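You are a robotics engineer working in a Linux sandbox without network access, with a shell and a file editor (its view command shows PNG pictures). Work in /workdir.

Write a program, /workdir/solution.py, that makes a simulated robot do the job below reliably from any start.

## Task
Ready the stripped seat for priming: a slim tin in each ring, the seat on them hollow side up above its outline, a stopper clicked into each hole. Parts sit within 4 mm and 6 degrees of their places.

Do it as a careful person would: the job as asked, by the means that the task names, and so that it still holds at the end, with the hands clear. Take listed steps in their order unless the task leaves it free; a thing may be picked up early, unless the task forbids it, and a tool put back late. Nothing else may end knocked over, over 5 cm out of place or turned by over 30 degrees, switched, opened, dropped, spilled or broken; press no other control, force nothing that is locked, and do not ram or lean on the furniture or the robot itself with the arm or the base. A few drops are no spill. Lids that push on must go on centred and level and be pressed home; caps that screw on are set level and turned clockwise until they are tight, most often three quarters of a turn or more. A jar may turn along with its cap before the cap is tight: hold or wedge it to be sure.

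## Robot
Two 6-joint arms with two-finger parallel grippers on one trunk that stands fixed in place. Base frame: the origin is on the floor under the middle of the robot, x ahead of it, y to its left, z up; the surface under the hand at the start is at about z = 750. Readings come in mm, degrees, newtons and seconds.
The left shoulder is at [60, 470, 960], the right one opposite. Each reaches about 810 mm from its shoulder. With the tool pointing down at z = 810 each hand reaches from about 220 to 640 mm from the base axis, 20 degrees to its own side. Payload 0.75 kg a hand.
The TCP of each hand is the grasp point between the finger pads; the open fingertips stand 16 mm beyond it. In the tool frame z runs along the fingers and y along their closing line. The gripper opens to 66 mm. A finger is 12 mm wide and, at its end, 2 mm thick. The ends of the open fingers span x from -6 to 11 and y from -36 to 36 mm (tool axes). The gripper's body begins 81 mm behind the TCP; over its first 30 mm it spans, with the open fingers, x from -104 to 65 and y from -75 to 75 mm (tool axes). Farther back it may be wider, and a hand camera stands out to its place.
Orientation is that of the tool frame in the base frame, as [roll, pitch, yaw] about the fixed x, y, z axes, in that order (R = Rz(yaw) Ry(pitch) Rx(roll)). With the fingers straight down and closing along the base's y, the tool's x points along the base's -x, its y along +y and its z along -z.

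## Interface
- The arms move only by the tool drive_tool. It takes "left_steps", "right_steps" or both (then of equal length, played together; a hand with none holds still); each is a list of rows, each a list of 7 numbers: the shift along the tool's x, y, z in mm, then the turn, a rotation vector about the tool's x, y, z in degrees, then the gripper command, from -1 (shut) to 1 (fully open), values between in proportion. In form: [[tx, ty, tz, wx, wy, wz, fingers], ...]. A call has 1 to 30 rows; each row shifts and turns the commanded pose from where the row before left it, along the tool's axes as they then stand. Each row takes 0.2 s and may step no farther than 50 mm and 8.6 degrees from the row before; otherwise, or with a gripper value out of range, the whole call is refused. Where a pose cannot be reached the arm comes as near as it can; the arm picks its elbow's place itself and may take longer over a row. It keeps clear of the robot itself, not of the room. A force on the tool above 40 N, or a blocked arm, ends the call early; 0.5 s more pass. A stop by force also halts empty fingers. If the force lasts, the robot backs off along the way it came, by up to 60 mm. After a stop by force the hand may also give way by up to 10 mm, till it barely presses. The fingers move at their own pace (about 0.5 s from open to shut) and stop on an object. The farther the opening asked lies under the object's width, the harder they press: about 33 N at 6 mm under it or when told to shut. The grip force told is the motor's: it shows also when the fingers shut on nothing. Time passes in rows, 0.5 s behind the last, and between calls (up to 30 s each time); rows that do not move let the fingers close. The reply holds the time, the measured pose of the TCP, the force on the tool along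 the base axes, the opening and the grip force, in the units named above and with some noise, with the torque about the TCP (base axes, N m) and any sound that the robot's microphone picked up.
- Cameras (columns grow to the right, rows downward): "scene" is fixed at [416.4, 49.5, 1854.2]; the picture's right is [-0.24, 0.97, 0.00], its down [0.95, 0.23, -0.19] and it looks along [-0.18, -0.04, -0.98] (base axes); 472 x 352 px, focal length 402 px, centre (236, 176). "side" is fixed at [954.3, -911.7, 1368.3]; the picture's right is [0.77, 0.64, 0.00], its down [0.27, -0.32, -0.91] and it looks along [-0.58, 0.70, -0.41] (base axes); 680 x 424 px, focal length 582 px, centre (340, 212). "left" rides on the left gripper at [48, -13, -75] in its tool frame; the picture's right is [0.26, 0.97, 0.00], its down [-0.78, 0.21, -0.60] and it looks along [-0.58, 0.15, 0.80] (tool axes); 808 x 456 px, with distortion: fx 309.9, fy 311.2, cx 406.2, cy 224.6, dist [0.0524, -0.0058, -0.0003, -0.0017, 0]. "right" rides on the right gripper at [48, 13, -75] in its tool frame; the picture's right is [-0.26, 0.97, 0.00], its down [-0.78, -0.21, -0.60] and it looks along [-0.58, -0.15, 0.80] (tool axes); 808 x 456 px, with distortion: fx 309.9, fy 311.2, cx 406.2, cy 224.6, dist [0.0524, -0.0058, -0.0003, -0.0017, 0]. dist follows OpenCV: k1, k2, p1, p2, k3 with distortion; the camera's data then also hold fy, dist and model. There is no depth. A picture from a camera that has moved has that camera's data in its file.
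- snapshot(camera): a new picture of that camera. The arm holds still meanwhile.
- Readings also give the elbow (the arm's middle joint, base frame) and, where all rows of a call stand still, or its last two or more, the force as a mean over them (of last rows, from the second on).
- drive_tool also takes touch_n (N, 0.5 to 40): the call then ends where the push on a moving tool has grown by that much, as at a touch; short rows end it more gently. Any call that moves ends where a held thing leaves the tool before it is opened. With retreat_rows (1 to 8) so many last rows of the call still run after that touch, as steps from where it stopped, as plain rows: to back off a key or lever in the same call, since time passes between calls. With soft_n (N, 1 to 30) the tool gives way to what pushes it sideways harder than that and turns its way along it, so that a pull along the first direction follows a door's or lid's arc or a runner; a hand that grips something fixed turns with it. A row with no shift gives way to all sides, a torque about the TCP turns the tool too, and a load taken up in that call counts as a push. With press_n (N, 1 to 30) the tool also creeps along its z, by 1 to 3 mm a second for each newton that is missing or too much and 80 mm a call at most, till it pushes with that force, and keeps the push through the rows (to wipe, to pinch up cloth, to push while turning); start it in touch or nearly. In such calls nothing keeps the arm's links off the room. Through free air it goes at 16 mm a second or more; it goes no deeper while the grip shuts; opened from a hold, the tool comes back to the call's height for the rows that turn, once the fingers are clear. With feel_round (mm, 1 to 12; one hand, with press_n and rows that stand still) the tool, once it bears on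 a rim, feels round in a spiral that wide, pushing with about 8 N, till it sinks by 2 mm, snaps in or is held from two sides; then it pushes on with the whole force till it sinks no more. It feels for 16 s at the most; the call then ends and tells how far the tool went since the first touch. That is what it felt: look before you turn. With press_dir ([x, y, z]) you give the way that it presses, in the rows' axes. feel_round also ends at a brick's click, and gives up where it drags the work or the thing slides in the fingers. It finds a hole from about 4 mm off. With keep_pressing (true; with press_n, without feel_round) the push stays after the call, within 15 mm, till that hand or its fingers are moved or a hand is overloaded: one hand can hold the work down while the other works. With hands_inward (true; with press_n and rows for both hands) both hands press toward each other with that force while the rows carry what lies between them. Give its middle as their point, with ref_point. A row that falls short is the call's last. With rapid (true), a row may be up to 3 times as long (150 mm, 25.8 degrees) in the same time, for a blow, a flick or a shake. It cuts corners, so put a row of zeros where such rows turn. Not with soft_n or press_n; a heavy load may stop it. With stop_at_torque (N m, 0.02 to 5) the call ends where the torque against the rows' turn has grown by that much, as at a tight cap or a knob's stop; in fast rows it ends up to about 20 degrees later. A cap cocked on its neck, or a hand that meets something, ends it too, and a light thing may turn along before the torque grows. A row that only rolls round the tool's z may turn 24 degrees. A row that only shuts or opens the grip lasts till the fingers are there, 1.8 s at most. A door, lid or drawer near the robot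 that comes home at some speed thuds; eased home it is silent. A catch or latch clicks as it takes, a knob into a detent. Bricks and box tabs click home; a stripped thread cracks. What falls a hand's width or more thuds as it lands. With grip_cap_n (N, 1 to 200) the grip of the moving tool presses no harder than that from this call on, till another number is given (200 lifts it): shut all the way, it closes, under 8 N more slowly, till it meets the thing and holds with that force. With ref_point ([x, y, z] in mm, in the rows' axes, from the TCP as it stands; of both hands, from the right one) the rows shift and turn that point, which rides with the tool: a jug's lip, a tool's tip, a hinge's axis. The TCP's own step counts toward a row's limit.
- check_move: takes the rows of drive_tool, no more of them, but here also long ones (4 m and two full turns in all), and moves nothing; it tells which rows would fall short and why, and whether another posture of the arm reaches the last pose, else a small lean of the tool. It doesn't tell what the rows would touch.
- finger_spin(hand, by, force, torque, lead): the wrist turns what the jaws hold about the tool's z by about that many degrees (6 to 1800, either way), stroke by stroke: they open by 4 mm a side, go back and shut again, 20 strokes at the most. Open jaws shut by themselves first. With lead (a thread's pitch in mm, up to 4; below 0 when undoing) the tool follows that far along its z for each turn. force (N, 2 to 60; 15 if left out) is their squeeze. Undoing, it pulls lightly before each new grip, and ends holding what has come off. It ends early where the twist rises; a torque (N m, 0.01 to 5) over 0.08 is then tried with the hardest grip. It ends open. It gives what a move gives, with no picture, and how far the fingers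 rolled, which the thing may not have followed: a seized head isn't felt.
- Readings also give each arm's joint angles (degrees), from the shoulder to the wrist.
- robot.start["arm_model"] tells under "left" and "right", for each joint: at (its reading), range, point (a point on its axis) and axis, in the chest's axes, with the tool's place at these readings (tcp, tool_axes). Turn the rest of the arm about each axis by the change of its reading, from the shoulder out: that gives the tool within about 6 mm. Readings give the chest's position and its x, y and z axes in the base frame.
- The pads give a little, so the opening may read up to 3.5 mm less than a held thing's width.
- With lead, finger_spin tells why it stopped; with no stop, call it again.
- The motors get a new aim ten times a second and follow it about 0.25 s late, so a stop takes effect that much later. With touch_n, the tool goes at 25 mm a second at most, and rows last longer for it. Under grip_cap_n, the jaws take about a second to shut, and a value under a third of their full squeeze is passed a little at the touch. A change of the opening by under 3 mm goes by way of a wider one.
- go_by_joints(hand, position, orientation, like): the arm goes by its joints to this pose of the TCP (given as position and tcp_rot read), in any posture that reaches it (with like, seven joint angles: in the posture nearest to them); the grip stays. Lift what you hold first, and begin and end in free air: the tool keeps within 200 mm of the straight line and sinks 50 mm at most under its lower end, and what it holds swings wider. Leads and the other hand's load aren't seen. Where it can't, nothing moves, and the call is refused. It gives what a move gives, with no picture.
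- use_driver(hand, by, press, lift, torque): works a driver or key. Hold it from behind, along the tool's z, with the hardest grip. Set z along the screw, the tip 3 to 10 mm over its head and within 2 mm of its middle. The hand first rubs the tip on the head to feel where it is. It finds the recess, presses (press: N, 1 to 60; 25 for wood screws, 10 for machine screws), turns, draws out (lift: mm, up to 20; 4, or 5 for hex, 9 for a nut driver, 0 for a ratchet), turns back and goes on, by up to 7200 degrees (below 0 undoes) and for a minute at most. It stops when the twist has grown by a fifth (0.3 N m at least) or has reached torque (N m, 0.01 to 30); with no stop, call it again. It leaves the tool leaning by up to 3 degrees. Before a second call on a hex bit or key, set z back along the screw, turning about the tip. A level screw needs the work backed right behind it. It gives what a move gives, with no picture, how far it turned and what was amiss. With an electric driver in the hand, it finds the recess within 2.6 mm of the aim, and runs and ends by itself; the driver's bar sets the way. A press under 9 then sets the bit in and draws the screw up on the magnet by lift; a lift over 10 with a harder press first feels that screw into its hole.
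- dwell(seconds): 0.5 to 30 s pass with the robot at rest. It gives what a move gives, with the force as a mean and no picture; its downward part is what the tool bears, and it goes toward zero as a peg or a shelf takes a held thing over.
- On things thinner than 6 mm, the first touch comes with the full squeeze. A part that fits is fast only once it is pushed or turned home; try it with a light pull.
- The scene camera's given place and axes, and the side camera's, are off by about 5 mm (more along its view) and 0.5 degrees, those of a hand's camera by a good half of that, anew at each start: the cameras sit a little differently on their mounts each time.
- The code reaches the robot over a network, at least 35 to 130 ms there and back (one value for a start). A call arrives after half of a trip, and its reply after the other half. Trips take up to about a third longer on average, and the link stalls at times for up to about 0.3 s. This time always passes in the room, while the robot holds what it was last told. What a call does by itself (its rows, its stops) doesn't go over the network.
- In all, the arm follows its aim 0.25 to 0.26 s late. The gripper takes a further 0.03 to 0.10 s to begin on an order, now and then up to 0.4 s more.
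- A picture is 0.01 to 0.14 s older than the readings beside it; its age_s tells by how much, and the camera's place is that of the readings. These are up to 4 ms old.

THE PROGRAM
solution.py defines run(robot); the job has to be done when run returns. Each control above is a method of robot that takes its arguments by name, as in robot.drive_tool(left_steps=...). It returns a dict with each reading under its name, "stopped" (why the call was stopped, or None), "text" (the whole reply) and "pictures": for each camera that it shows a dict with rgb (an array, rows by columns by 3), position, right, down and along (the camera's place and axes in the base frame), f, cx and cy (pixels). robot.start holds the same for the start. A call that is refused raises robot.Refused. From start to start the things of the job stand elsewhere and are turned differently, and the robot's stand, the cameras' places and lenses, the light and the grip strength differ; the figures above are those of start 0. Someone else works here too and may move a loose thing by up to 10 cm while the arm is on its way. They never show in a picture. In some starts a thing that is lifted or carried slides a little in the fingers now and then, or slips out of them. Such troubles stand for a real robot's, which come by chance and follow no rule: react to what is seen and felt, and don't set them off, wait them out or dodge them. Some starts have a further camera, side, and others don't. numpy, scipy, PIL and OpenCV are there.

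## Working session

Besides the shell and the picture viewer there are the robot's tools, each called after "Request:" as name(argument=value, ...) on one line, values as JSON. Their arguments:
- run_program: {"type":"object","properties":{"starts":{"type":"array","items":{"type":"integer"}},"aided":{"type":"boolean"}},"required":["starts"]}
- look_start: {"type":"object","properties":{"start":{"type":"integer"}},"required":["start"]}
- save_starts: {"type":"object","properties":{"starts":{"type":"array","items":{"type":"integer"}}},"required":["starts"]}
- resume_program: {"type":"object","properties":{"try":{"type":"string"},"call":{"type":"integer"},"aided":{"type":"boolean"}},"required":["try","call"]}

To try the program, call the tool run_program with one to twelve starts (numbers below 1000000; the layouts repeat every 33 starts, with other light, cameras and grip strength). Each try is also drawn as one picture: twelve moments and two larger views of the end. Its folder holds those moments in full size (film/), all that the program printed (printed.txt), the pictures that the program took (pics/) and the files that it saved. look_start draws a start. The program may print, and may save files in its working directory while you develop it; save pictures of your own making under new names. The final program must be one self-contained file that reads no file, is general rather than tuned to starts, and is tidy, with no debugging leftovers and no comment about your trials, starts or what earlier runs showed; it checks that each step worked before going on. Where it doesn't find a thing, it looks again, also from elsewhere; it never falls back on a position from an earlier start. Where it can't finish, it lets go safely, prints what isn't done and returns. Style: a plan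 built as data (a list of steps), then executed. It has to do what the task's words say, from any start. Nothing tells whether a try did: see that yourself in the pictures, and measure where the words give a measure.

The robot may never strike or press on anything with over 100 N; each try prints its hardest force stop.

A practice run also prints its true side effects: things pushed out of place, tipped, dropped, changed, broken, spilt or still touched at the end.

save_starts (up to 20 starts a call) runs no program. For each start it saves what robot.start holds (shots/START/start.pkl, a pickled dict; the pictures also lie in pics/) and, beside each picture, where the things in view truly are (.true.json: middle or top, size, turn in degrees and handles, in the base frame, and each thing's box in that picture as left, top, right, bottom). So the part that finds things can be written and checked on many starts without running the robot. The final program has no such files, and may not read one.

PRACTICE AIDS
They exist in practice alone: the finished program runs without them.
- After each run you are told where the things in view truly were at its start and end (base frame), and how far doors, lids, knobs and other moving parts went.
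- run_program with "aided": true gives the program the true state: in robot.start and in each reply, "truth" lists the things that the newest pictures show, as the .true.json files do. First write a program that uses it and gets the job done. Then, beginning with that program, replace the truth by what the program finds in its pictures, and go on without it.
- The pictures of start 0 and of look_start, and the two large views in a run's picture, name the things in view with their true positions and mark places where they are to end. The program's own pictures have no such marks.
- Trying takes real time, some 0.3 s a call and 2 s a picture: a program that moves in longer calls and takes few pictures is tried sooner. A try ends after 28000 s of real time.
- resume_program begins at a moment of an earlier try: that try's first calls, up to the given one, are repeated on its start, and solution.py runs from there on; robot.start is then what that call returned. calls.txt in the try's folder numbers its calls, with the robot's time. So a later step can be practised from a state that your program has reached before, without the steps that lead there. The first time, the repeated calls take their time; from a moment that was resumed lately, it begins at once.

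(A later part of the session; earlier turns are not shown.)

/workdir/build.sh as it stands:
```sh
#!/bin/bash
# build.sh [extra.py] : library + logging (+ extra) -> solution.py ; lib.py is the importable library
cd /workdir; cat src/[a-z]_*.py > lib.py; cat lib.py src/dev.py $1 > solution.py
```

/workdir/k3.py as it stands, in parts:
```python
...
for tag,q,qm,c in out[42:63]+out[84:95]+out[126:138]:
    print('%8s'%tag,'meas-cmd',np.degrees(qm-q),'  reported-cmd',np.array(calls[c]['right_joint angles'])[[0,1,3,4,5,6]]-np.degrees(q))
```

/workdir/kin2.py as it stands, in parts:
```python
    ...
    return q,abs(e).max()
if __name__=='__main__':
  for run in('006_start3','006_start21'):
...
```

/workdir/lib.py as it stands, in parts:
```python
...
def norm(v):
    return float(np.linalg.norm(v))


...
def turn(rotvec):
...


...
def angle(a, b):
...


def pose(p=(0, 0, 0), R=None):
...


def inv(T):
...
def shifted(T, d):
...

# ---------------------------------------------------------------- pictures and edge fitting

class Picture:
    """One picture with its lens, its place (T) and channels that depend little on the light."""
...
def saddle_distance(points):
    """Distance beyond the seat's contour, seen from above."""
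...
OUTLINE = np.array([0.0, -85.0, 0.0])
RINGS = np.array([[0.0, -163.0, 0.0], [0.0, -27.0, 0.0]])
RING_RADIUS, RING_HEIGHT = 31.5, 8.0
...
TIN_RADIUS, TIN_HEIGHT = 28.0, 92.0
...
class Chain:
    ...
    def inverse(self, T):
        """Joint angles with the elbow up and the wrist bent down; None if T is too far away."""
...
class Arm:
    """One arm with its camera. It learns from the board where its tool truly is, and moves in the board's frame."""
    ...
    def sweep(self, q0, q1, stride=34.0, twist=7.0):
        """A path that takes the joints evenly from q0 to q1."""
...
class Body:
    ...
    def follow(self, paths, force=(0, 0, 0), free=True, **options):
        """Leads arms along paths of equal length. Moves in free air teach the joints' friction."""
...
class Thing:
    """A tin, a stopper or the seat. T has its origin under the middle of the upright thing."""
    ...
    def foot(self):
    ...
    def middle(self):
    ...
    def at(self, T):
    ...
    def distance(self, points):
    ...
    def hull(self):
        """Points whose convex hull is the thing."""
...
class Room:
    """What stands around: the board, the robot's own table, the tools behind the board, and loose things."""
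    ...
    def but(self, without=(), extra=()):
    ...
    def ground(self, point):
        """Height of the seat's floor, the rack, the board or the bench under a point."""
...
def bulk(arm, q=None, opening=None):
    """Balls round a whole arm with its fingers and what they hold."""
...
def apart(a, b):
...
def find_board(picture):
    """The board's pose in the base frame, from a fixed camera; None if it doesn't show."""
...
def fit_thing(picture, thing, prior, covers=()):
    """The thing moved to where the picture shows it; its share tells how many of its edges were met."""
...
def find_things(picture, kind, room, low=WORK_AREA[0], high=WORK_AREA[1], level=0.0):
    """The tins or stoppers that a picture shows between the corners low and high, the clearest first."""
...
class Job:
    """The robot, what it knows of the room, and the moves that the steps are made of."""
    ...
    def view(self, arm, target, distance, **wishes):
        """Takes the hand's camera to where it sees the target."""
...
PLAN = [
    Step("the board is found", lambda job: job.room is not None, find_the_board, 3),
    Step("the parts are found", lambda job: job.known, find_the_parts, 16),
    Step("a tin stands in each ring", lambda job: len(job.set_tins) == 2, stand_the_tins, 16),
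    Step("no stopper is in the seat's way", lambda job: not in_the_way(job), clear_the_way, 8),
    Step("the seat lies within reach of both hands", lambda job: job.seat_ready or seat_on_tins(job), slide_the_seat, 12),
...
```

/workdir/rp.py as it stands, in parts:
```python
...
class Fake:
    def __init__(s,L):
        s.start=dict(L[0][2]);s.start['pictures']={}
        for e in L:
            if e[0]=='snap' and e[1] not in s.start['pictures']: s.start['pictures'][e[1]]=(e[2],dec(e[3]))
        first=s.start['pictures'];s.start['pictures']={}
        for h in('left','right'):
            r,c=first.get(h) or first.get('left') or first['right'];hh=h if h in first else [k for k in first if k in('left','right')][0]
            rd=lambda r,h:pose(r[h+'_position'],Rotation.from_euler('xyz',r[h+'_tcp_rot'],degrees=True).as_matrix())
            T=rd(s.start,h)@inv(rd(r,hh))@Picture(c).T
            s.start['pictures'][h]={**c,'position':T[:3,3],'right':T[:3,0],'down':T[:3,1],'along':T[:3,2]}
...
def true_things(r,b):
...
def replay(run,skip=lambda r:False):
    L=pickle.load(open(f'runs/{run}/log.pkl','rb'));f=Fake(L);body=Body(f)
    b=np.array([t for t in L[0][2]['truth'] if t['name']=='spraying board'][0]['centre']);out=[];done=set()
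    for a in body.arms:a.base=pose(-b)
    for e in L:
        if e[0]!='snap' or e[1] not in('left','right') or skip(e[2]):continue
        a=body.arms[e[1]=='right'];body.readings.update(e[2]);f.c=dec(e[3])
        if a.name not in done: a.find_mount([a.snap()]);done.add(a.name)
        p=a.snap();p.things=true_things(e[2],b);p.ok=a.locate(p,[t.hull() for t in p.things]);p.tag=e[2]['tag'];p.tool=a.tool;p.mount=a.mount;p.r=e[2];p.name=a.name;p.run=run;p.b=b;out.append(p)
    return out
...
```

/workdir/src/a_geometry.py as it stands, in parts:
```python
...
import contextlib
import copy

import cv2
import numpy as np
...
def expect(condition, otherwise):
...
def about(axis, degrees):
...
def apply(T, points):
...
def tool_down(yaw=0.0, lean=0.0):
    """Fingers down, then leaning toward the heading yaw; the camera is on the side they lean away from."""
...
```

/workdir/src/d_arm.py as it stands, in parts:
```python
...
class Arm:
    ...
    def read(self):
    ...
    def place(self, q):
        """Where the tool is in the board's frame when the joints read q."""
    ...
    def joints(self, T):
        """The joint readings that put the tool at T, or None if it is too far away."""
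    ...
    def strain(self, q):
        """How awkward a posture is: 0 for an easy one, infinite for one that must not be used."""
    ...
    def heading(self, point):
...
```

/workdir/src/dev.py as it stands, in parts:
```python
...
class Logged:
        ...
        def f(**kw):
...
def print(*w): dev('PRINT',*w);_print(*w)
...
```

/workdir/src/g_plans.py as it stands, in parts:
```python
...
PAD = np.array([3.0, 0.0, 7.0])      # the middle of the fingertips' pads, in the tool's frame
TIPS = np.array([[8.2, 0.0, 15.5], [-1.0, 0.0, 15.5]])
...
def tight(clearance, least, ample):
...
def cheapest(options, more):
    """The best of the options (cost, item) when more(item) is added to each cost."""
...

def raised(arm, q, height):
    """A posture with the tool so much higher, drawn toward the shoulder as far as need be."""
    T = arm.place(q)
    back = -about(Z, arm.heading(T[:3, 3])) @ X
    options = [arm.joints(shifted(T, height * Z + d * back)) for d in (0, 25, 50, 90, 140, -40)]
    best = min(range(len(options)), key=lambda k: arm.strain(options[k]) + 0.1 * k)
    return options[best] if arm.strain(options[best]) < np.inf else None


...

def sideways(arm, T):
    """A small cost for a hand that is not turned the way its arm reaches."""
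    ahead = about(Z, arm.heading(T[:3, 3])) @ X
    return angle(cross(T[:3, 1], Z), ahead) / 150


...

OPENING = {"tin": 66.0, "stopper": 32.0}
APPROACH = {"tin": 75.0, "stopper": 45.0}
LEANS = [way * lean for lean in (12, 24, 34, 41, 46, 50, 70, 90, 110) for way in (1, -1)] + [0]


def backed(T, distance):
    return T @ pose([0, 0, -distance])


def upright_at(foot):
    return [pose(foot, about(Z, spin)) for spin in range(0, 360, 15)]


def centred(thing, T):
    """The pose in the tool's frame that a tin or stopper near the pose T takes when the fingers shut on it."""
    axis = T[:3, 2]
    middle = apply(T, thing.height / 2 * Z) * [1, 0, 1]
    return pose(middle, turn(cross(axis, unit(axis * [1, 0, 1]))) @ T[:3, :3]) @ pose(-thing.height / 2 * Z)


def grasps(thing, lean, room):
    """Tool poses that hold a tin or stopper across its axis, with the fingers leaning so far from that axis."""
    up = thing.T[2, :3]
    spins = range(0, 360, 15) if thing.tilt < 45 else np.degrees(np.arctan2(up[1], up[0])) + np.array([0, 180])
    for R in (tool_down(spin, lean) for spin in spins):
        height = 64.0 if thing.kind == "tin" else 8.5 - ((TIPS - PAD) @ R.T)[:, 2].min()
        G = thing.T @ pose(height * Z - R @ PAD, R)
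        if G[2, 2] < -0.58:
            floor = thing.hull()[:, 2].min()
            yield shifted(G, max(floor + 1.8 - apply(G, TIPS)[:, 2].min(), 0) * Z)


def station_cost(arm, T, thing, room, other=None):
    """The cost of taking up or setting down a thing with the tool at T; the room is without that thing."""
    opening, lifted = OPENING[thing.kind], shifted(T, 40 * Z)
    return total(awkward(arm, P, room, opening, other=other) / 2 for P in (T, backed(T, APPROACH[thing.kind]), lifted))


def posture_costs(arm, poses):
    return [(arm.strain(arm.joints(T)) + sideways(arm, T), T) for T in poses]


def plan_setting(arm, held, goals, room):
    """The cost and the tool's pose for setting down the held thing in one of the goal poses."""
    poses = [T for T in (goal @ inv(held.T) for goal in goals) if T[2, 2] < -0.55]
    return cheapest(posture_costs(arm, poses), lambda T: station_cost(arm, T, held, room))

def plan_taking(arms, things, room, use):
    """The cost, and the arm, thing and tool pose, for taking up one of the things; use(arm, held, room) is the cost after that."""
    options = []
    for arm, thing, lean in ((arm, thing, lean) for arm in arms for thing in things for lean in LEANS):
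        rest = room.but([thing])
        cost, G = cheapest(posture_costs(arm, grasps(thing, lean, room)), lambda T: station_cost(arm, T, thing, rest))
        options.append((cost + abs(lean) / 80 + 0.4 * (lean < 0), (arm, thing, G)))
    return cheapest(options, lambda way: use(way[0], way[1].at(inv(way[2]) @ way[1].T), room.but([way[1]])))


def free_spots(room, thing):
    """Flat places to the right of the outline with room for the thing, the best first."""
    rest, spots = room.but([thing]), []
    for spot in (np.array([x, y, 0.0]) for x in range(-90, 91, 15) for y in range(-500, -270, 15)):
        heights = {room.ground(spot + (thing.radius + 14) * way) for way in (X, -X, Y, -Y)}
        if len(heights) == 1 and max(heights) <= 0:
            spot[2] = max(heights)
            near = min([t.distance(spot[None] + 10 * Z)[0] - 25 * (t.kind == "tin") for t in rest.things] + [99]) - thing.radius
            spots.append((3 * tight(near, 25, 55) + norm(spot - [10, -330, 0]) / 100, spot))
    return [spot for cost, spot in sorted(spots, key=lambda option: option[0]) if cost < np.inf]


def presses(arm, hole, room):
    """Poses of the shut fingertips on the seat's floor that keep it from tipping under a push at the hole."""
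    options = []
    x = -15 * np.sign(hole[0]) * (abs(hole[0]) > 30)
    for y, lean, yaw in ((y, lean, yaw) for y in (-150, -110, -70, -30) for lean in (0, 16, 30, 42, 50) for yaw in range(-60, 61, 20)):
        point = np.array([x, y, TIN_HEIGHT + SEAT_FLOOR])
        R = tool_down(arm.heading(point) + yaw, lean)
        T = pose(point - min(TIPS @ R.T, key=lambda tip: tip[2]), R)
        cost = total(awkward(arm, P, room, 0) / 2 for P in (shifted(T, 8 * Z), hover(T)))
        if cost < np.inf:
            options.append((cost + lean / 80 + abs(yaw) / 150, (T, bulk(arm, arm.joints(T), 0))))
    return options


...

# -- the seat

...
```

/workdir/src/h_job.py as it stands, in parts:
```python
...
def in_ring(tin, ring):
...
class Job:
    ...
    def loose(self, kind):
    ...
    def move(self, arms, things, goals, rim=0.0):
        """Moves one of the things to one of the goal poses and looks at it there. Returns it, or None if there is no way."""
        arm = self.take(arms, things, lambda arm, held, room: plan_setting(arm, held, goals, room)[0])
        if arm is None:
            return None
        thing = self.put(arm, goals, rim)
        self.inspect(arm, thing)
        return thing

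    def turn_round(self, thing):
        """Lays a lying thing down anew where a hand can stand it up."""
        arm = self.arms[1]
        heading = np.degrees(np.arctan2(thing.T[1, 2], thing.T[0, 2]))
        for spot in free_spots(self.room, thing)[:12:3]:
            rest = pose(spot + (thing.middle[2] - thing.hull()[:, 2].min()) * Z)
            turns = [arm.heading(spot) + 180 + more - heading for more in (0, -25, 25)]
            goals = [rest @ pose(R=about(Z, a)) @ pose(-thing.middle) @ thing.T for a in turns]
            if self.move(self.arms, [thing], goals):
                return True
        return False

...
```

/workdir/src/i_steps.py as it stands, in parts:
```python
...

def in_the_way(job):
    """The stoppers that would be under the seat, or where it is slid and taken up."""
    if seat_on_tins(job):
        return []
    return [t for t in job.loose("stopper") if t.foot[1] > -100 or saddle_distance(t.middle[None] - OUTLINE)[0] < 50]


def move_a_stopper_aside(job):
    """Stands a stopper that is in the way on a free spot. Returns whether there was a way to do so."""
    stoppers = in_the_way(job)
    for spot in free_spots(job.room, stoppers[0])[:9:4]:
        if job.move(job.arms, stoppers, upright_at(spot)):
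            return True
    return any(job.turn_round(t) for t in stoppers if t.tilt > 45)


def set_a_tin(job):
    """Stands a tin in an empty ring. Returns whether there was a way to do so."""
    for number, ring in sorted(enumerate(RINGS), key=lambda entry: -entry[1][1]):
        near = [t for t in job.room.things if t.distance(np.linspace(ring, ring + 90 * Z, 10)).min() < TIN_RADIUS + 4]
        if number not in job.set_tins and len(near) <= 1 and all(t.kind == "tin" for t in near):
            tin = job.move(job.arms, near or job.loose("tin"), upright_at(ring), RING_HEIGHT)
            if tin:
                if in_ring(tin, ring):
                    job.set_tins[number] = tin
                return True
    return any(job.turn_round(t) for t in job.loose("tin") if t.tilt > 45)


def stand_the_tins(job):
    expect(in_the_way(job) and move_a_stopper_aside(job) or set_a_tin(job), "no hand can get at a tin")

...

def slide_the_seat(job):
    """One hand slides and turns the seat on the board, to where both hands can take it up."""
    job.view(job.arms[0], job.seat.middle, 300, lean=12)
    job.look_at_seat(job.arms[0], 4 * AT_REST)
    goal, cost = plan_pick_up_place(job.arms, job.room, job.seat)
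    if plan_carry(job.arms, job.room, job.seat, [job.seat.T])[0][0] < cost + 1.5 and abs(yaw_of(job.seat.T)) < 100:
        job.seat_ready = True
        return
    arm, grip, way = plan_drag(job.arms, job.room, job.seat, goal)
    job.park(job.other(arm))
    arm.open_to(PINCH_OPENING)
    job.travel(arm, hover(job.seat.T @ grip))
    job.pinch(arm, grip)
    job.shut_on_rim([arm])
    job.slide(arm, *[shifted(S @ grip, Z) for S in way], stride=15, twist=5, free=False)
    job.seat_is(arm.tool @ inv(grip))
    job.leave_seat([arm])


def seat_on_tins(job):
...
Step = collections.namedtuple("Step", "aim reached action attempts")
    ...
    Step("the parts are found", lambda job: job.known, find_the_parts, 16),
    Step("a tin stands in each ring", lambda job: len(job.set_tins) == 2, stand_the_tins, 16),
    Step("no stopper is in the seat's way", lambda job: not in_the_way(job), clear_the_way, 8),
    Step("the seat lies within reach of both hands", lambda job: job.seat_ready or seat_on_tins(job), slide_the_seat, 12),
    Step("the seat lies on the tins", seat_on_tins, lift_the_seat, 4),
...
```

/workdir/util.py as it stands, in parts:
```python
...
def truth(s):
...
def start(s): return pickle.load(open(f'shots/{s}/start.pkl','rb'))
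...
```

```bash
cd /workdir; cat > fake.py <<'E'
"""fake.py starts... : planning logic on a perfect kinematic robot, no pictures"""
import sys,time,lib
from lib import *
from rp import true_things,dg
from util import start,truth
lib.dev=lambda *a:None;lib.dg=dg
class Fake:
    class Refused(Exception):pass
    def __init__(s,st):
        s.start=st;s.r={k:v for k,v in st.items() if k!='pictures'};s.rows=0
    def drive_tool(s,**kw):
        for a in s.job.arms:
            rows=kw.get(a.name+'_steps')
            if not rows:continue
            T=a.read;s.rows+=len(rows)
            for row in rows:T=T@pose(row[:3],turn(np.radians(row[3:6])))
            q=a.chain.inverse(T);j=np.zeros(7);j[a.chain.live]=np.degrees(q)
            s.r.update({a.name+'_position':T[:3,3],a.name+'_tcp_rot':Rotation.from_matrix(T[:3,:3]).as_euler('xyz',degrees=True),a.name+'_joint angles':j,a.name+'_width':max(33*(rows[-1][6]+1),3.)})
        return {**s.r,'stopped':None,'heard':'snap'}
class P: located=True
def sim(s,mess=None):
    st=start(s);b=np.array([t for t in truth(s) if t['name']=='spraying board'][0]['centre']);f=Fake(st);job=Job(f);f.job=job;log=[]
    Arm.FRICTION=np.zeros(6)
    for a in job.arms:a.base=pose(-b);a.friction*=0;job.body.follow({a:a.sweep(a.q,a.parked)})
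    things=true_things({'truth':truth(s)},b)
    for t in things:
        if t.t['tilt']>45:
            for u in find_things(scene(st),t.kind,Room(pose(-b))):
                if norm(u.middle-t.middle)<20:t.T=u.T@pose();t.T=shifted(t.T,np.array(t.t['centre'])-b-t.middle);break
    if mess:mess(things,Room(pose(-b)))
    for kind,n,p in(('tin',2,[-60,-470,-9]),('stopper',3,[40,-450,-9])):
        if sum(t.kind==kind for t in things)<n:things.append(Thing(kind,pose(p)))
    job.room=Room(pose(-b),things);job.seat=[t for t in things if t.kind=='seat'][0];job.known=True
    job.look=job.snap=lambda a:P;job.look_at_seat=lambda a,u=None:P;job.check_hold=lambda a,p:None
    def inspect(arm,t):job.view(arm,t.middle,150+2.5*t.radius)
    job.inspect=inspect;lib.fit_thing=lambda p,t,*a:t if p is P else fit_thing(p,t,*a)
    pt=lib.plan_taking
    def plan(arms,things,room,use):
        c,w=pt(arms,things,room,use)
        if len(arms)==1 or w is None:log.append('-' if w is None else f'{w[1].kind[0]}{w[0].name[0].upper()}{angle(w[2][:3,2],-Z):.0f}:{c:.1f}')
        return c,w
    lib.plan_taking=plan;t0=time.time()
    for k in range(30):
        step=next((x for x in PLAN if not x.reached(job)),None)
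        if step is None:break
        log.append(f'|{PLAN.index(step)}')
        try:step.action(job)
        except Trouble as e:log.append(f'TROUBLE {e}');break
    lib.plan_taking=pt
    print(s,b[:2].astype(int),' '.join(log),f'{time.time()-t0:.0f}s',f.rows,flush=True)
def scene(st):
    p=Picture(st['pictures']['scene']);p.T=inv(find_board(p))@p.T;return p
if __name__=='__main__':
    for s in eval(sys.argv[1]):sim(s)
E
export OMP_NUM_THREADS=1; (python fake.py "range(0,33,2)" > v/f0.txt 2>&1 &  python fake.py "range(1,33,2)" > v/f1.txt 2>&1; wait); cat v/f0.txt v/f1.txt | cut -c1-260
```

```text
Still running in the background as job /tmp/bash_jobs.1000/253e2a184183 (pid 3120).
```

```bash
cd /workdir; cat v/f0.txt v/f1.txt | cut -c1-260
```

```text
0 [372 120] |2 sR0:0.1 |2 tR24:0.3 |2 tR0:0.1 |4 |4 |5 |7 sR41:2.3 |8 sR41:2.4 TROUBLE the right arm has no clear way 41s 962
2 [422  20] |2 sR0:0.1 |2 sR0:0.2 |2 sR0:0.0 |2 sR0:0.0 |2 sR0:0.0 |2 sR0:0.0 |2 sR0:0.0 |2 sR0:0.0 |2 sR0:0.0 |2 sR0:0.0 |2 sR0:0.0 |2 sR0:0.0 |2 sR0:0.0 |2 sR0:0.0 |2 sR0:0.0 |2 sR0:0.0 |2 sR0:0.0 |2 sR0:0.0 |2 sR0:0.0 |2 sR0:0.0 |2 sR0:0.0 |2 sR0:0.0 |2 sR0
4 [522 -30] |2 sR0:0.1 |2 sR0:0.3 |2 tR24:0.3 |2 tR0:0.0 |4 |4 |5 |7 sR50:2.1 |8 sR50:2.2 |9 sR12:0.8 |10 |11 30s 1365
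6 [472 -30] |2 sR12:0.4 |2 sR41:3.5 |2 tR12:0.2 |2 tR0:0.1 |4 |4 |5 |7 sR46:2.1 |8 sR41:2.2 |9 sR12:0.8 |10 |11 42s 1405
8 [572  70] |2 sR12:0.2 |2 sR24:0.5 |2 sR0:0.1 |2 sR0:0.1 |2 sR0:0.1 |2 sR0:0.1 |2 sR0:0.1 |2 sR0:0.1 |2 sR0:0.1 |2 sR0:0.1 |2 sR0:0.1 |2 sR0:0.1 |2 sR0:0.1 |2 sR0:0.1 |2 sR0:0.1 |2 sR0:0.1 |2 sR0:0.1 |2 sR0:0.1 |2 sR0:0.1 |2 sR0:0.1 |2 sR0:0.2 |2 sR12:0.2 |2 
10 [422  20] |2 sR0:0.1 |2 sR0:0.3 |2 tR12:0.2 |2 tR0:0.1 |4 |4 |5 |7 sR34:2.1 |8 sR41:2.2 TROUBLE the right arm has no clear way 49s 1081
12 [372  20] |2 sR0:0.0 |2 sR0:0.1 |2 sR12:0.8 |2 tR0:0.0 |2 tR0:0.0 |4 |5 |7 sR12:2.0 |8 TROUBLE the left arm has no clear way 36s 925
14 [472  70] |2 sR0:0.2 |2 sR34:1.1 |2 sR41:1.7 |2 tR24:0.5 |2 tR0:0.0 |4 |4 |5 |7 sR50:2.3 |8 sR46:1.9 |9 sR0:0.3 |10 |11 45s 1468
16 [422  70] |2 sR0:0.3 |2 tR24:0.5 |2 tR0:0.0 |4 |4 |5 |7 sR41:2.3 |8 sR34:2.1 |9 sR0:0.4 |10 |11 48s 1332
18 [422  70] |2 sR12:0.3 |2 tR24:0.5 |2 tR0:0.0 |4 |4 |5 |7 sR41:2.3 |8 sR34:2.3 |9 sR0:0.4 |10 |11 49s 1330
20 [522 -30] |2 sR12:1.7 |2 tR24:0.4 |2 tR0:0.0 |4 |4 |5 |7 sR46:2.1 |8 sR46:2.5 |9 sR0:0.9 |10 |11 34s 1356
22 [522  70] |2 sR12:0.4 |2 - - - - - - - - - - - tR41:0.9 |2 - - - - - - - - - - - TROUBLE no hand can get at a tin 3s 179
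24 [572  70] |2 tR46:1.7 |2 tR24:0.5 |4 |4 |5 |7 - sR41:0.8 |6 |7 sL41:1.1 |8 sR46:1.9 |9 sR12:0.9 |10 |11 26s 1348
26 [522  70] |2 sR12:0.5 |2 sR12:0.6 |2 tR41:0.9 |2 tR12:0.2 |4 |4 |5 |7 sR50:3.3 |8 sR46:2.0 |9 sR12:0.9 |10 |11 39s 1413
28 [472 120] |2 sR12:0.2 |2 sR0:0.3 |2 tR41:0.9 |2 tR12:0.2 |4 |4 |5 |7 sR50:3.2 |8 sR46:1.9 TROUBLE the right arm has no clear way 46s 1074
30 [372  70] |2 sR0:0.1 |2 sR12:0.3 |2 sR0:0.0 |2 sR0:0.0 |2 sR0:0.0 |2 sR0:0.0 |2 sR0:0.0 |2 sR0:0.0 |2 sR0:0.0 |2 sR0:0.0 |2 sR0:0.0 |2 sR0:0.0 |2 sR0:0.0 |2 sR0:0.0 |2 sR0:0.0 |2 sR0:0.0 |2 sR0:0.0 |2 sR0:0.0 |2 sR0:0.0 |2 sR0:0.0 |2 sR0:0.0 |2 sR0:0.0 |2 s
1 [472  70] |2 sR0:0.2 |2 sR12:0.3 |2 sR41:2.8 |2 tR24:0.5 |2 tR0:0.1 |4 |4 |5 |7 sR46:2.4 |8 sR46:2.0 |9 sR0:0.4 |10 |11 41s 1468
3 [422  70] |2 tR24:0.4 |2 tR0:0.1 |4 |4 |5 |7 sL24:1.4 |8 sR46:1.8 TROUBLE the right arm has no clear way 40s 851
5 [422  20] |2 sR0:0.1 |2 sR0:0.1 |2 sR0:0.0 |2 sR0:0.0 |2 sR0:0.0 |2 sR0:0.0 |2 sR0:0.0 |2 sR0:0.0 |2 sR0:0.0 |2 sR0:0.0 |2 sR0:0.0 |2 sR0:0.0 |2 sR0:0.0 |2 sR0:0.0 |2 sR0:0.0 |2 sR0:0.0 |2 sR0:0.0 |2 sR0:0.0 |2 sR0:0.0 |2 sR0:0.0 |2 sR0:0.0 |2 sR0:0.0 |2 sR0
7 [472 120] |2 sR34:1.1 |2 tR41:0.9 |2 tR12:0.2 |4 |4 |5 |7 sR50:3.8 |8 sR34:2.2 |9 sR12:2.2 |10 |11 35s 1351
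9 [522 120] |2 - - - tR46:2.0 |2 sR41:1.4 |2 sR24:0.8 |2 - - - tR24:0.4 |3 - - - TROUBLE no hand can get at a stopper that is in the way 6s 275
11 [422  70] |2 sR0:0.5 |2 sR24:0.9 |2 sR0:0.1 |2 sR0:0.1 |2 sR0:0.1 |2 sR0:0.1 |2 sR0:0.1 |2 sR0:0.1 |2 sR0:0.1 |2 sR0:0.1 |2 sR0:0.1 |2 sR0:0.1 |2 sR0:0.1 |2 sR0:0.1 |2 sR0:0.1 |2 sR0:0.1 |2 sR0:0.1 |2 sR0:0.1 |2 sR0:0.1 |2 sR0:0.1 |2 sR0:0.1 |2 sR0:0.1 |2 s
13 [522  70] |2 sR24:0.6 |2 sR24:0.8 |2 tR34:0.7 |2 tR12:0.2 |4 |4 |5 |7 sR50:3.4 |8 sR46:1.9 |9 sR12:0.9 |10 |11 35s 1453
15 [372 120] |2 sR0:0.1 |2 tR24:0.4 |2 tR0:0.1 |4 |4 |5 |7 sR41:2.5 |8 sR40:2.0 TROUBLE the right arm has no clear way 43s 997
17 [422  20] |2 sR0:0.5 |2 tR12:0.2 |2 tR0:0.0 |4 |4 |5 |7 sR41:2.1 |8 sR34:2.4 |9 sR0:0.5 |10 |11 47s 1292
19 [422  20] |2 sR12:0.8 |2 tR12:0.2 |2 tR0:0.1 |4 |4 |5 |7 sR41:2.1 |8 sR34:2.4 |9 sR0:0.7 |10 |11 51s 1344
21 [522  20] |2 sR46:1.6 |2 tR24:0.4 |2 tR0:0.1 |4 |4 |5 |7 sR50:2.3 |8 sR46:2.0 |9 sR12:0.9 |10 |11 34s 1351
23 [472  70] |2 tR24:0.5 |2 tR0:0.1 |4 |4 |5 |7 sR46:2.8 |8 sR34:2.5 |9 - - TROUBLE no hand can bring a stopper to its hole 37s 970
25 [572 -30] |2 sR0:0.1 |2 tR34:0.5 |2 tR44:1.4 |4 |4 |5 |7 sR50:2.9 |8 sR50:3.1 |9 sR12:1.3 |10 |11 26s 1364
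27 [422  20] |2 sR0:0.1 |2 sR0:0.1 |2 sR0:0.0 |2 sR0:0.0 |2 sR0:0.0 |2 sR0:0.0 |2 sR0:0.0 |2 sR0:0.0 |2 sR0:0.0 |2 sR0:0.0 |2 sR0:0.0 |2 sR0:0.0 |2 sR0:0.0 |2 sR0:0.0 |2 sR0:0.0 |2 sR0:0.0 |2 sR0:0.0 |2 sR0:0.0 |2 sR0:0.0 |2 sR0:0.0 |2 sR0:0.0 |2 sR0:0.0 |2 sR
29 [372  20] |2 sR0:0.0 |2 sR0:0.2 |2 tR0:0.1 |2 tR12:0.3 TROUBLE the right arm has no clear way 6s 246
31 [472 120] |2 sR0:0.1 |2 tL24:0.3 |2 tR12:0.2 |4 |4 |5 |7 sR50:3.2 |8 sR46:1.9 TROUBLE the right arm has no clear way 42s 1028
```

```bash
cd /workdir; kill -- -$(cat /tmp/bash_jobs.1000/253e2a184183/pid) 2>/dev/null; python - <<'E'
from rp import *
from util import *
for s in (9,22,23,29,12,21,6,1):
    b=np.array([t for t in truth(s) if t['name']=='spraying board'][0]['centre'])
    print(s,b[:2],[(t.kind[0],*t.middle.astype(int).tolist(),t.t['tilt'],t.t['yaw']) if t.t['tilt'] else (t.kind[0],*t.middle.astype(int).tolist()) for t in true_things({'truth':truth(s)},b) if t.kind!='seat'])
E
```

```text
9 [522. 120.] [('t', 63, -222, 46), ('t', 45, -382, 46), ('s', -36, 31, 13), ('s', -26, -487, 4), ('s', 66, -150, 13)]
22 [522.  70.] [('t', 13, -404, 46), ('t', -68, -233, 46), ('s', -101, -91, 13), ('s', -1, -173, 7, 92, -12.0), ('s', -24, -74, 7, 92, -32.0)]
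23 [472.  70.] [('t', 25, -249, 46), ('t', 48, -490, 37), ('s', -109, -444, 4), ('s', 109, -236, 13), ('s', -102, -331, 13)]
29 [372.  20.] [('t', -3, 35, 46), ('t', 55, -194, 46), ('s', 67, -452, 4), ('s', -100, -131, 13), ('s', 18, -115, 13)]
12 [372.  20.] [('t', -6, -236, 46), ('t', -18, -336, 46), ('s', 36, 1, 13), ('s', 28, -117, 13), ('s', -95, -142, 13)]
21 [522.  20.] [('t', -101, -375, 46), ('t', 38, -347, 46), ('s', -72, -255, 13), ('s', -15, -23, 13), ('s', 66, -446, 4)]
6 [472. -30.] [('t', -19, -488, 37), ('t', 9, -99, 46), ('s', 76, -71, 13), ('s', -53, -87, 13), ('s', -28, -306, 13)]
1 [472.  70.] [('t', 67, -202, 46), ('t', 14, -333, 46), ('s', 106, -65, 13), ('s', -80, -40, 13), ('s', -76, -110, 13)]
```

```bash
cd /workdir; python - <<'E'
s=open('src/g_plans.py').read()
a=s.index('def raised(arm');b=s.index('def sideways(')
s=s[:a]+'''def backed(T, distance):
    return T @ pose([0, 0, -distance])


def ways_out(arm, q):
    """Postures that a way to or from q may lead through: higher, backed off, or drawn toward the shoulder."""
    T = arm.place(q)
    home = -about(Z, arm.heading(T[:3, 3])) @ X
    found = [(0, q)]
    for up, back, inward in ((45, 0, 0), (20, 70, 0), (100, 0, 0), (50, 130, 0), (60, 0, 120), (170, 0, 0), (140, 0, 200), (240, 0, 0)):
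        options = [(0.1 * k, arm.joints(shifted(backed(T, back), up * Z + (inward + d) * home)))
                   for k, d in enumerate((0, 25, 50, 90, 140, -40, -90))]
        cost, via = cheapest(options, arm.strain)
        found += [(up + back + inward / 2, via)] * (cost < np.inf)
    return found


def route(arm, goal, room, other):
    """A path of joint readings to the goal that keeps the arm and its load clear of things and of the other arm."""
    def clearance(q):
        some = bulk(arm, q)
        return min(room.clearance(some), apart(some, other) - 12)

    def free(a, b, margin):
        """Near the way's ends less than the margin will do."""
        return all(clearance(q) > min(margin, *(c - 3 + margin * norm(arm.place(q)[:3, 3] - p) / 120 for p, c in ends))
                   for q in arm.sweep(a, b, 15, 4))

    start = arm.q
    ends = [(arm.place(q)[:3, 3], clearance(q)) for q in (start, goal)]
    if free(start, goal, 30):
        return arm.sweep(start, goal)
    for margin in (30, 16, 6):
        firsts, lasts = ([way for way in ways_out(arm, q) if free(q, way[1], margin)] for q in (start, goal))
        for (_, a), (_, b) in sorted(itertools.product(firsts, lasts), key=lambda pair: pair[0][0] + pair[1][0]):
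            if free(a, b, margin):
                return arm.sweep(start, a) + arm.sweep(a, b) + arm.sweep(b, goal)
    return None


'''+s[b:]
s=s.replace('''def backed(T, distance):
    return T @ pose([0, 0, -distance])


def upright_at''','def upright_at')
s=s.replace("(12, 24, 34, 41, 46, 50, 70, 90, 110)","(12, 24, 34, 41, 46, 50, 62, 76, 90, 104, 118, 130)")
a=s.index('def grasps(thing');b=s.index('def station_cost(')
s=s[:a]+'''def grasps(thing, lean):
    """Tool poses that hold a tin or stopper across its axis, with the fingers leaning so far from that axis."""
    up, floor = thing.T[2, :3], thing.hull()[:, 2].min()
    tips = np.vstack([TIPS + side * (opening_for(thing) / 2 + 2) * Y for side in (1, -1)])
    level = np.degrees(np.arctan2(up[1], up[0]))
    for spin in range(0, 360, 15) if thing.tilt < 45 else level + np.array([0, 11, -11, 180, 191, 169]):
        R = tool_down(spin, lean)
        height = 64.0 if thing.kind == "tin" else 8.5 - ((TIPS - PAD) @ R.T)[:, 2].min()
        G = thing.T @ pose(height * Z - R @ PAD, R)
        if G[2, 2] < -0.58:
            yield shifted(G, max(floor + 1.5 - apply(G, tips)[:, 2].min(), 0) * Z)


'''+s[b:]
s=s.replace('''OPENING = {"tin": 66.0, "stopper": 32.0}
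''','').replace('''def upright_at''','''def opening_for(thing):
    return 66.0 if thing.kind == "tin" else 28.0


def upright_at''').replace("OPENING[thing.kind]","opening_for(thing)").replace("grasps(thing, lean, room)","grasps(thing, lean)")
s=s.replace("(arm.strain(arm.joints(T)) + sideways(arm, T), T) for T in poses","(arm.strain(arm.joints(T)) + sideways(arm, T) + 4 * abs(T[2, 1]), T) for T in poses")
a=s.index('def free_spots(');b=s.index('def presses(')
s=s[:a]+'''def free_spots(room, thing, near, apart_from_seat):
    """A few flat places with room for the thing, as close to the point near as may be."""
    others, spots = room.but([thing]).things, []
    for spot in (np.array([x, y, 0.0]) for x in range(-90, 91, 15) for y in range(-500, 0, 15)):
        heights = {room.ground(spot + (thing.radius + 14) * way) for way in (X, -X, Y, -Y)}
        if len(heights) == 1 and max(heights) <= 0 and saddle_distance(spot[None] - OUTLINE)[0] > apart_from_seat:
            spot[2] = max(heights)
            gaps = [t.distance(spot[None] + 10 * Z)[0] - 25 * (t.kind == "tin") for t in others]
            gaps += [norm(spot - ring) - RING_RADIUS + 10 for ring in RINGS]
            spots.append((3 * tight(min(gaps) - thing.radius, 22, 50) + norm(spot - near) / 100, spot))
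    chosen = []
    for cost, spot in sorted(spots, key=lambda option: option[0]):
        chosen += [spot] * (cost < np.inf and len(chosen) < 3 and all(norm(spot - other) > 50 for other in chosen))
    return chosen


'''+s[b:]
open('src/g_plans.py','w').write(s)
s=open('src/a_geometry.py').read().replace("import copy\n","import copy\nimport itertools\n");open('src/a_geometry.py','w').write(s)
s=open('src/h_job.py').read().replace("OPENING[thing.kind]","opening_for(thing)")
a=s.index('    def turn_round');b=s.index('    # -- the seat')
s=s[:a]+'''    def stand_near(self, things, near, apart_from_seat):
        """Stands one of the things on a free spot. Returns it, or None if there is no way."""
        for spot in free_spots(self.room, things[0], near, apart_from_seat) if things else ():
            thing = self.move(self.arms, things, upright_at(spot))
            if thing:
                return thing
        return None

    def turn_round(self, thing):
        """Lays a lying thing down anew, so that a hand can stand it up. Returns it, or None if there is no way."""
        for spot in free_spots(self.room, thing, ASIDE, 70):
            rest = spot + (thing.middle[2] - thing.hull()[:, 2].min()) * Z
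            turned = [pose(rest, about(Z, a)) @ pose(-thing.middle) @ thing.T for a in range(0, 360, 30)]
            goals = [T for T in turned if plan_taking(self.arms[1:], [thing.at(T)], self.room.but([thing]), setting(upright_at(spot)))[0] < 5]
            if goals and self.move(self.arms, [thing], goals):
                return thing
        return None

'''+s[b:]
s=s.replace("lambda arm, held, room: plan_setting(arm, held, goals, room)[0])","setting(goals))")
s=s.replace('''ASKEW = ''','''ASIDE = np.array([15.0, -365.0, 0.0])       # where things that are in the way go
MIDWAY = np.array([-75.0, -110.0, 0.0])      # where both hands reach
ASKEW = ''')
open('src/h_job.py','w').write(s)
s=open('src/g_plans.py').read()
s=s.replace('''def plan_taking(''','''def setting(goals):
    """The use of a thing that is to be set down in one of the goal poses."""
    return lambda arm, held, room: plan_setting(arm, held, goals, room)[0]


def plan_taking(''');open('src/g_plans.py','w').write(s)
s=open('src/i_steps.py').read()
a=s.index('def in_the_way');b=s.index('def slide_the_seat')
s=s[:a]+'''def in_the_way(job):
    """The stoppers that are where the seat is slid and taken up, or that would be hard to get at beside it."""
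    if seat_on_tins(job):
        return []
    return [t for t in job.loose("stopper") if t.foot[1] > -100 or t.tilt > 45
            or saddle_distance(t.middle[None] - OUTLINE)[0] < np.interp(t.middle[0], [-40, 40], [50, 90])]


def clear_the_way(job):
    """Stands a stopper aside, if need be by way of a spot midway, or after moving a tin that bars the way to it."""
    stoppers = in_the_way(job)
    if (job.stand_near(stoppers, ASIDE, 100) or job.stand_near([t for t in stoppers if t.foot[1] > -60], MIDWAY, -np.inf)
            or any(job.turn_round(t) for t in stoppers if t.tilt > 45)):
        return
    tins = sorted(job.loose("tin"), key=lambda tin: min(norm(tin.foot - t.foot) for t in stoppers))
    expect(job.stand_near(tins[:1], ASIDE - 100 * Y, 100), "no hand can get at a stopper that is in the way")


def stand_a_tin(job):
    for number, ring in sorted(enumerate(RINGS), key=lambda entry: -entry[1][1]):
        astride = [tin for tin in job.loose("tin") if tin.distance(np.linspace(ring, ring + 90 * Z, 10)).min() < TIN_RADIUS + 4]
        tin = number not in job.set_tins and job.move(job.arms, astride or job.loose("tin"), upright_at(ring), RING_HEIGHT)
        if tin:
            if in_ring(tin, ring):
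                job.set_tins[number] = tin
            return
    tins = job.loose("tin")
    expect(any(job.turn_round(t) for t in tins if t.tilt > 45) or job.stand_near(tins, MIDWAY, -np.inf), "no hand can get at a tin")


'''+s[b:]
s=s.replace('''    Step("a tin stands in each ring", lambda job: len(job.set_tins) == 2, stand_the_tins, 16),
    Step("no stopper is in the seat's way", lambda job: not in_the_way(job), clear_the_way, 8),
''','''    Step("no stopper is in the way", lambda job: not in_the_way(job), clear_the_way, 14),
    Step("a tin stands in each ring", lambda job: len(job.set_tins) == 2, stand_a_tin, 10),
''')
open('src/i_steps.py','w').write(s)
E
./build.sh; sed -i 's/for k in range(30)/for k in range(20)/' fake.py
export OMP_NUM_THREADS=1; (timeout 550 python fake.py "[9,22,29,12,0,10,28,2,8]" > v/f0.txt 2>&1 &  timeout 550 python fake.py "[23,3,15,31,11,5,30,27,25]" > v/f1.txt 2>&1; wait); cat v/f0.txt v/f1.txt | cut -c1-260
```

```text
9 [522 120] |2 - - - sL12:0.2 |2 sR24:0.7 |2 - - - tR24:0.4 |2 sR34:1.5 |3 tR46:2.0 |3 tR24:0.4 |4 |4 |5 |7 - sR41:0.8 |6 |7 sL24:0.8 |8 sR41:2.1 |9 sR12:0.8 |10 |11 43s 1673
22 [522  70] |2 sR12:0.3 |2 - - - - sR44:4.6 sR43:2.2 sR43:2.5 sR40:5.5 sR44:4.2 sR43:2.3 sR43:2.0 sR43:1.8 - - - sR1:5.6 |2 sR39:1.8 |2 - - - - sR46:4.8 sR41:2.3 sR46:2.7 - sR46:3.9 sR41:2.4 sR41:2.2 sR45:2.0 - - - sR27:2.1 |2 sR45:2.0 |3 tR41:0.9 |3 tR12:0.2
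29 [372  20] |2 sR0:0.0 |2 sR0:0.2 |3 tR0:0.1 |3 tR12:0.3 TROUBLE the right arm has no clear way 6s 244
12 [372  20] |2 sR0:0.0 |2 sR0:0.2 |2 sR12:0.8 |3 tR0:0.0 |3 tR0:0.0 |4 |5 |7 sR12:2.0 |8 sR34:2.3 |9 sR0:0.7 |10 |11 41s 1427
0 [372 120] |2 sR0:0.0 |3 tR24:0.3 |3 tR0:0.1 |4 |4 |5 |7 sR41:2.3 |8 sR41:2.3 |9 sR0:0.5 |10 |11 46s 1325
10 [422  20] |2 sR0:0.1 |2 sR0:0.3 |3 tR12:0.2 |3 tR0:0.1 |4 |4 |5 |7 sR34:2.1 |8 sR41:2.1 |9 sR0:0.4 |10 |11 56s 1430
28 [472 120] |2 sR12:0.2 |2 sR0:0.3 |3 tR41:0.9 |3 tR12:0.2 |4 |4 |5 |7 sR50:3.3 |8 sR46:1.9 |9 sR0:0.5 |10 |11 42s 1431
2 [422  20] |2 sR0:0.1 |2 sR0:0.2 |3 tR12:0.2 |3 tR0:0.1 |4 |4 |5 |7 sR41:2.0 |8 sR41:2.1 |9 sR0:0.5 |10 |11 49s 1361
8 [572  70] |2 sR12:0.2 |2 sR24:0.4 |3 tL41:0.9 |3 tR24:0.5 |4 |4 |5 |7 - sR41:0.8 |6 |7 sL41:1.1 |8 sR46:1.9 |9 sR12:0.8 |10 |11 29s 1564
23 [472  70] |2 sR12:1.7 |3 tR24:0.5 |3 tR0:0.1 |4 |4 |5 |7 sR50:2.4 |8 sR41:2.2 |9 sR0:0.3 |10 |11 43s 1321
3 [422  70] |2 sR12:0.5 |3 tR24:0.4 |3 tR0:0.1 |4 |4 |5 |7 sL24:1.4 |8 sR46:1.8 |9 sR0:0.3 |10 |11 54s 1252
15 [372 120] |2 sR0:0.1 |2 sR44:2.5 |3 tR24:0.4 |3 tR0:0.1 |4 |4 |5 |7 sR41:2.5 |8 sR34:2.1 |9 sR0:0.4 |10 |11 50s 1425
31 [472 120] |2 sR0:0.1 |3 tL24:0.3 |3 tR12:0.2 |4 |4 |5 |7 sR50:3.3 |8 sR50:1.9 |9 sR0:0.5 |10 |11 37s 1383
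11 [422  70] |2 sR0:0.7 |2 sR24:0.8 |3 tL12:0.2 |3 tR6:0.4 |4 |4 |5 |7 sR46:2.2 |8 sR46:2.0 |9 sR0:0.4 |10 |11 51s 1468
5 [422  20] |2 sR0:0.1 |2 sR0:0.1 |3 tR12:0.2 |3 tR0:0.0 |4 |4 |5 |7 sR41:2.1 |8 sR41:2.1 |9 sR0:0.3 |10 |11 54s 1414
30 [372  70] |2 sR0:0.1 |2 sR12:0.3 |3 tL0:0.1 |3 tR0:0.1 |4 |4 |5 |7 sR34:2.0 |8 sR50:1.9 |9 sR0:1.0 |10 |11 52s 1431
27 [422  20] |2 sR0:0.0 |2 sR0:0.0 |3 tR12:0.2 |3 tR0:0.1 |4 |4 |5 |7 sR41:2.1 |8 sR41:2.1 |9 sR12:0.6 |10 |11 51s 1336
25 [572 -30] |2 sR0:0.1 |2 sR12:0.2 |3 tR34:0.5 |3 tR44:1.4 |4 |4 |5 |7 sR50:2.8 |8 sR50:3.0 |9 sR12:1.1 |10 |11 27s 1412
```

```bash
cd /workdir; cat > t7.py <<'E'
import fake,lib,traceback
from rp import *
old=lib.route
def route(arm,goal,room,other):
    r=old(arm,goal,room,other)
    if r is None:
        print([f.name for f in traceback.extract_stack()][-6:])
        for q in(arm.q,goal):
            b=bulk(arm,q);c=[room.clearance(x[None]) for x in b];k=int(np.argmin(c))
            print(np.degrees(q),arm.place(q)[:3,3],min(c),b[k],apart(b,other),len(ways_out(arm,q)))
    return r
lib.route=route;fake.sim(29)
E
timeout 300 python t7.py
```

```text
['stand_a_tin', 'move', 'put', 'travel', 'go', 'route']
[ 58.45  51.83  44.43   3.63  72.3  -17.43] [ -2.8   36.47 111.47] 6.31281711767843 [-3.16 16.53 73.8   9.33] 434.4418874644034 9
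[ 46.48  20.03 102.34  -0.41  45.7    1.65] [   0.95 -162.09  106.43] 28.55840228993327 [  -9.34 -179.21   44.32    9.33] 606.1812275964062 9
29 [372  20] |2 sR0:0.0 |2 sR0:0.2 |3 tR0:0.1 |3 tR12:0.3 TROUBLE the right arm has no clear way 5s 244
```

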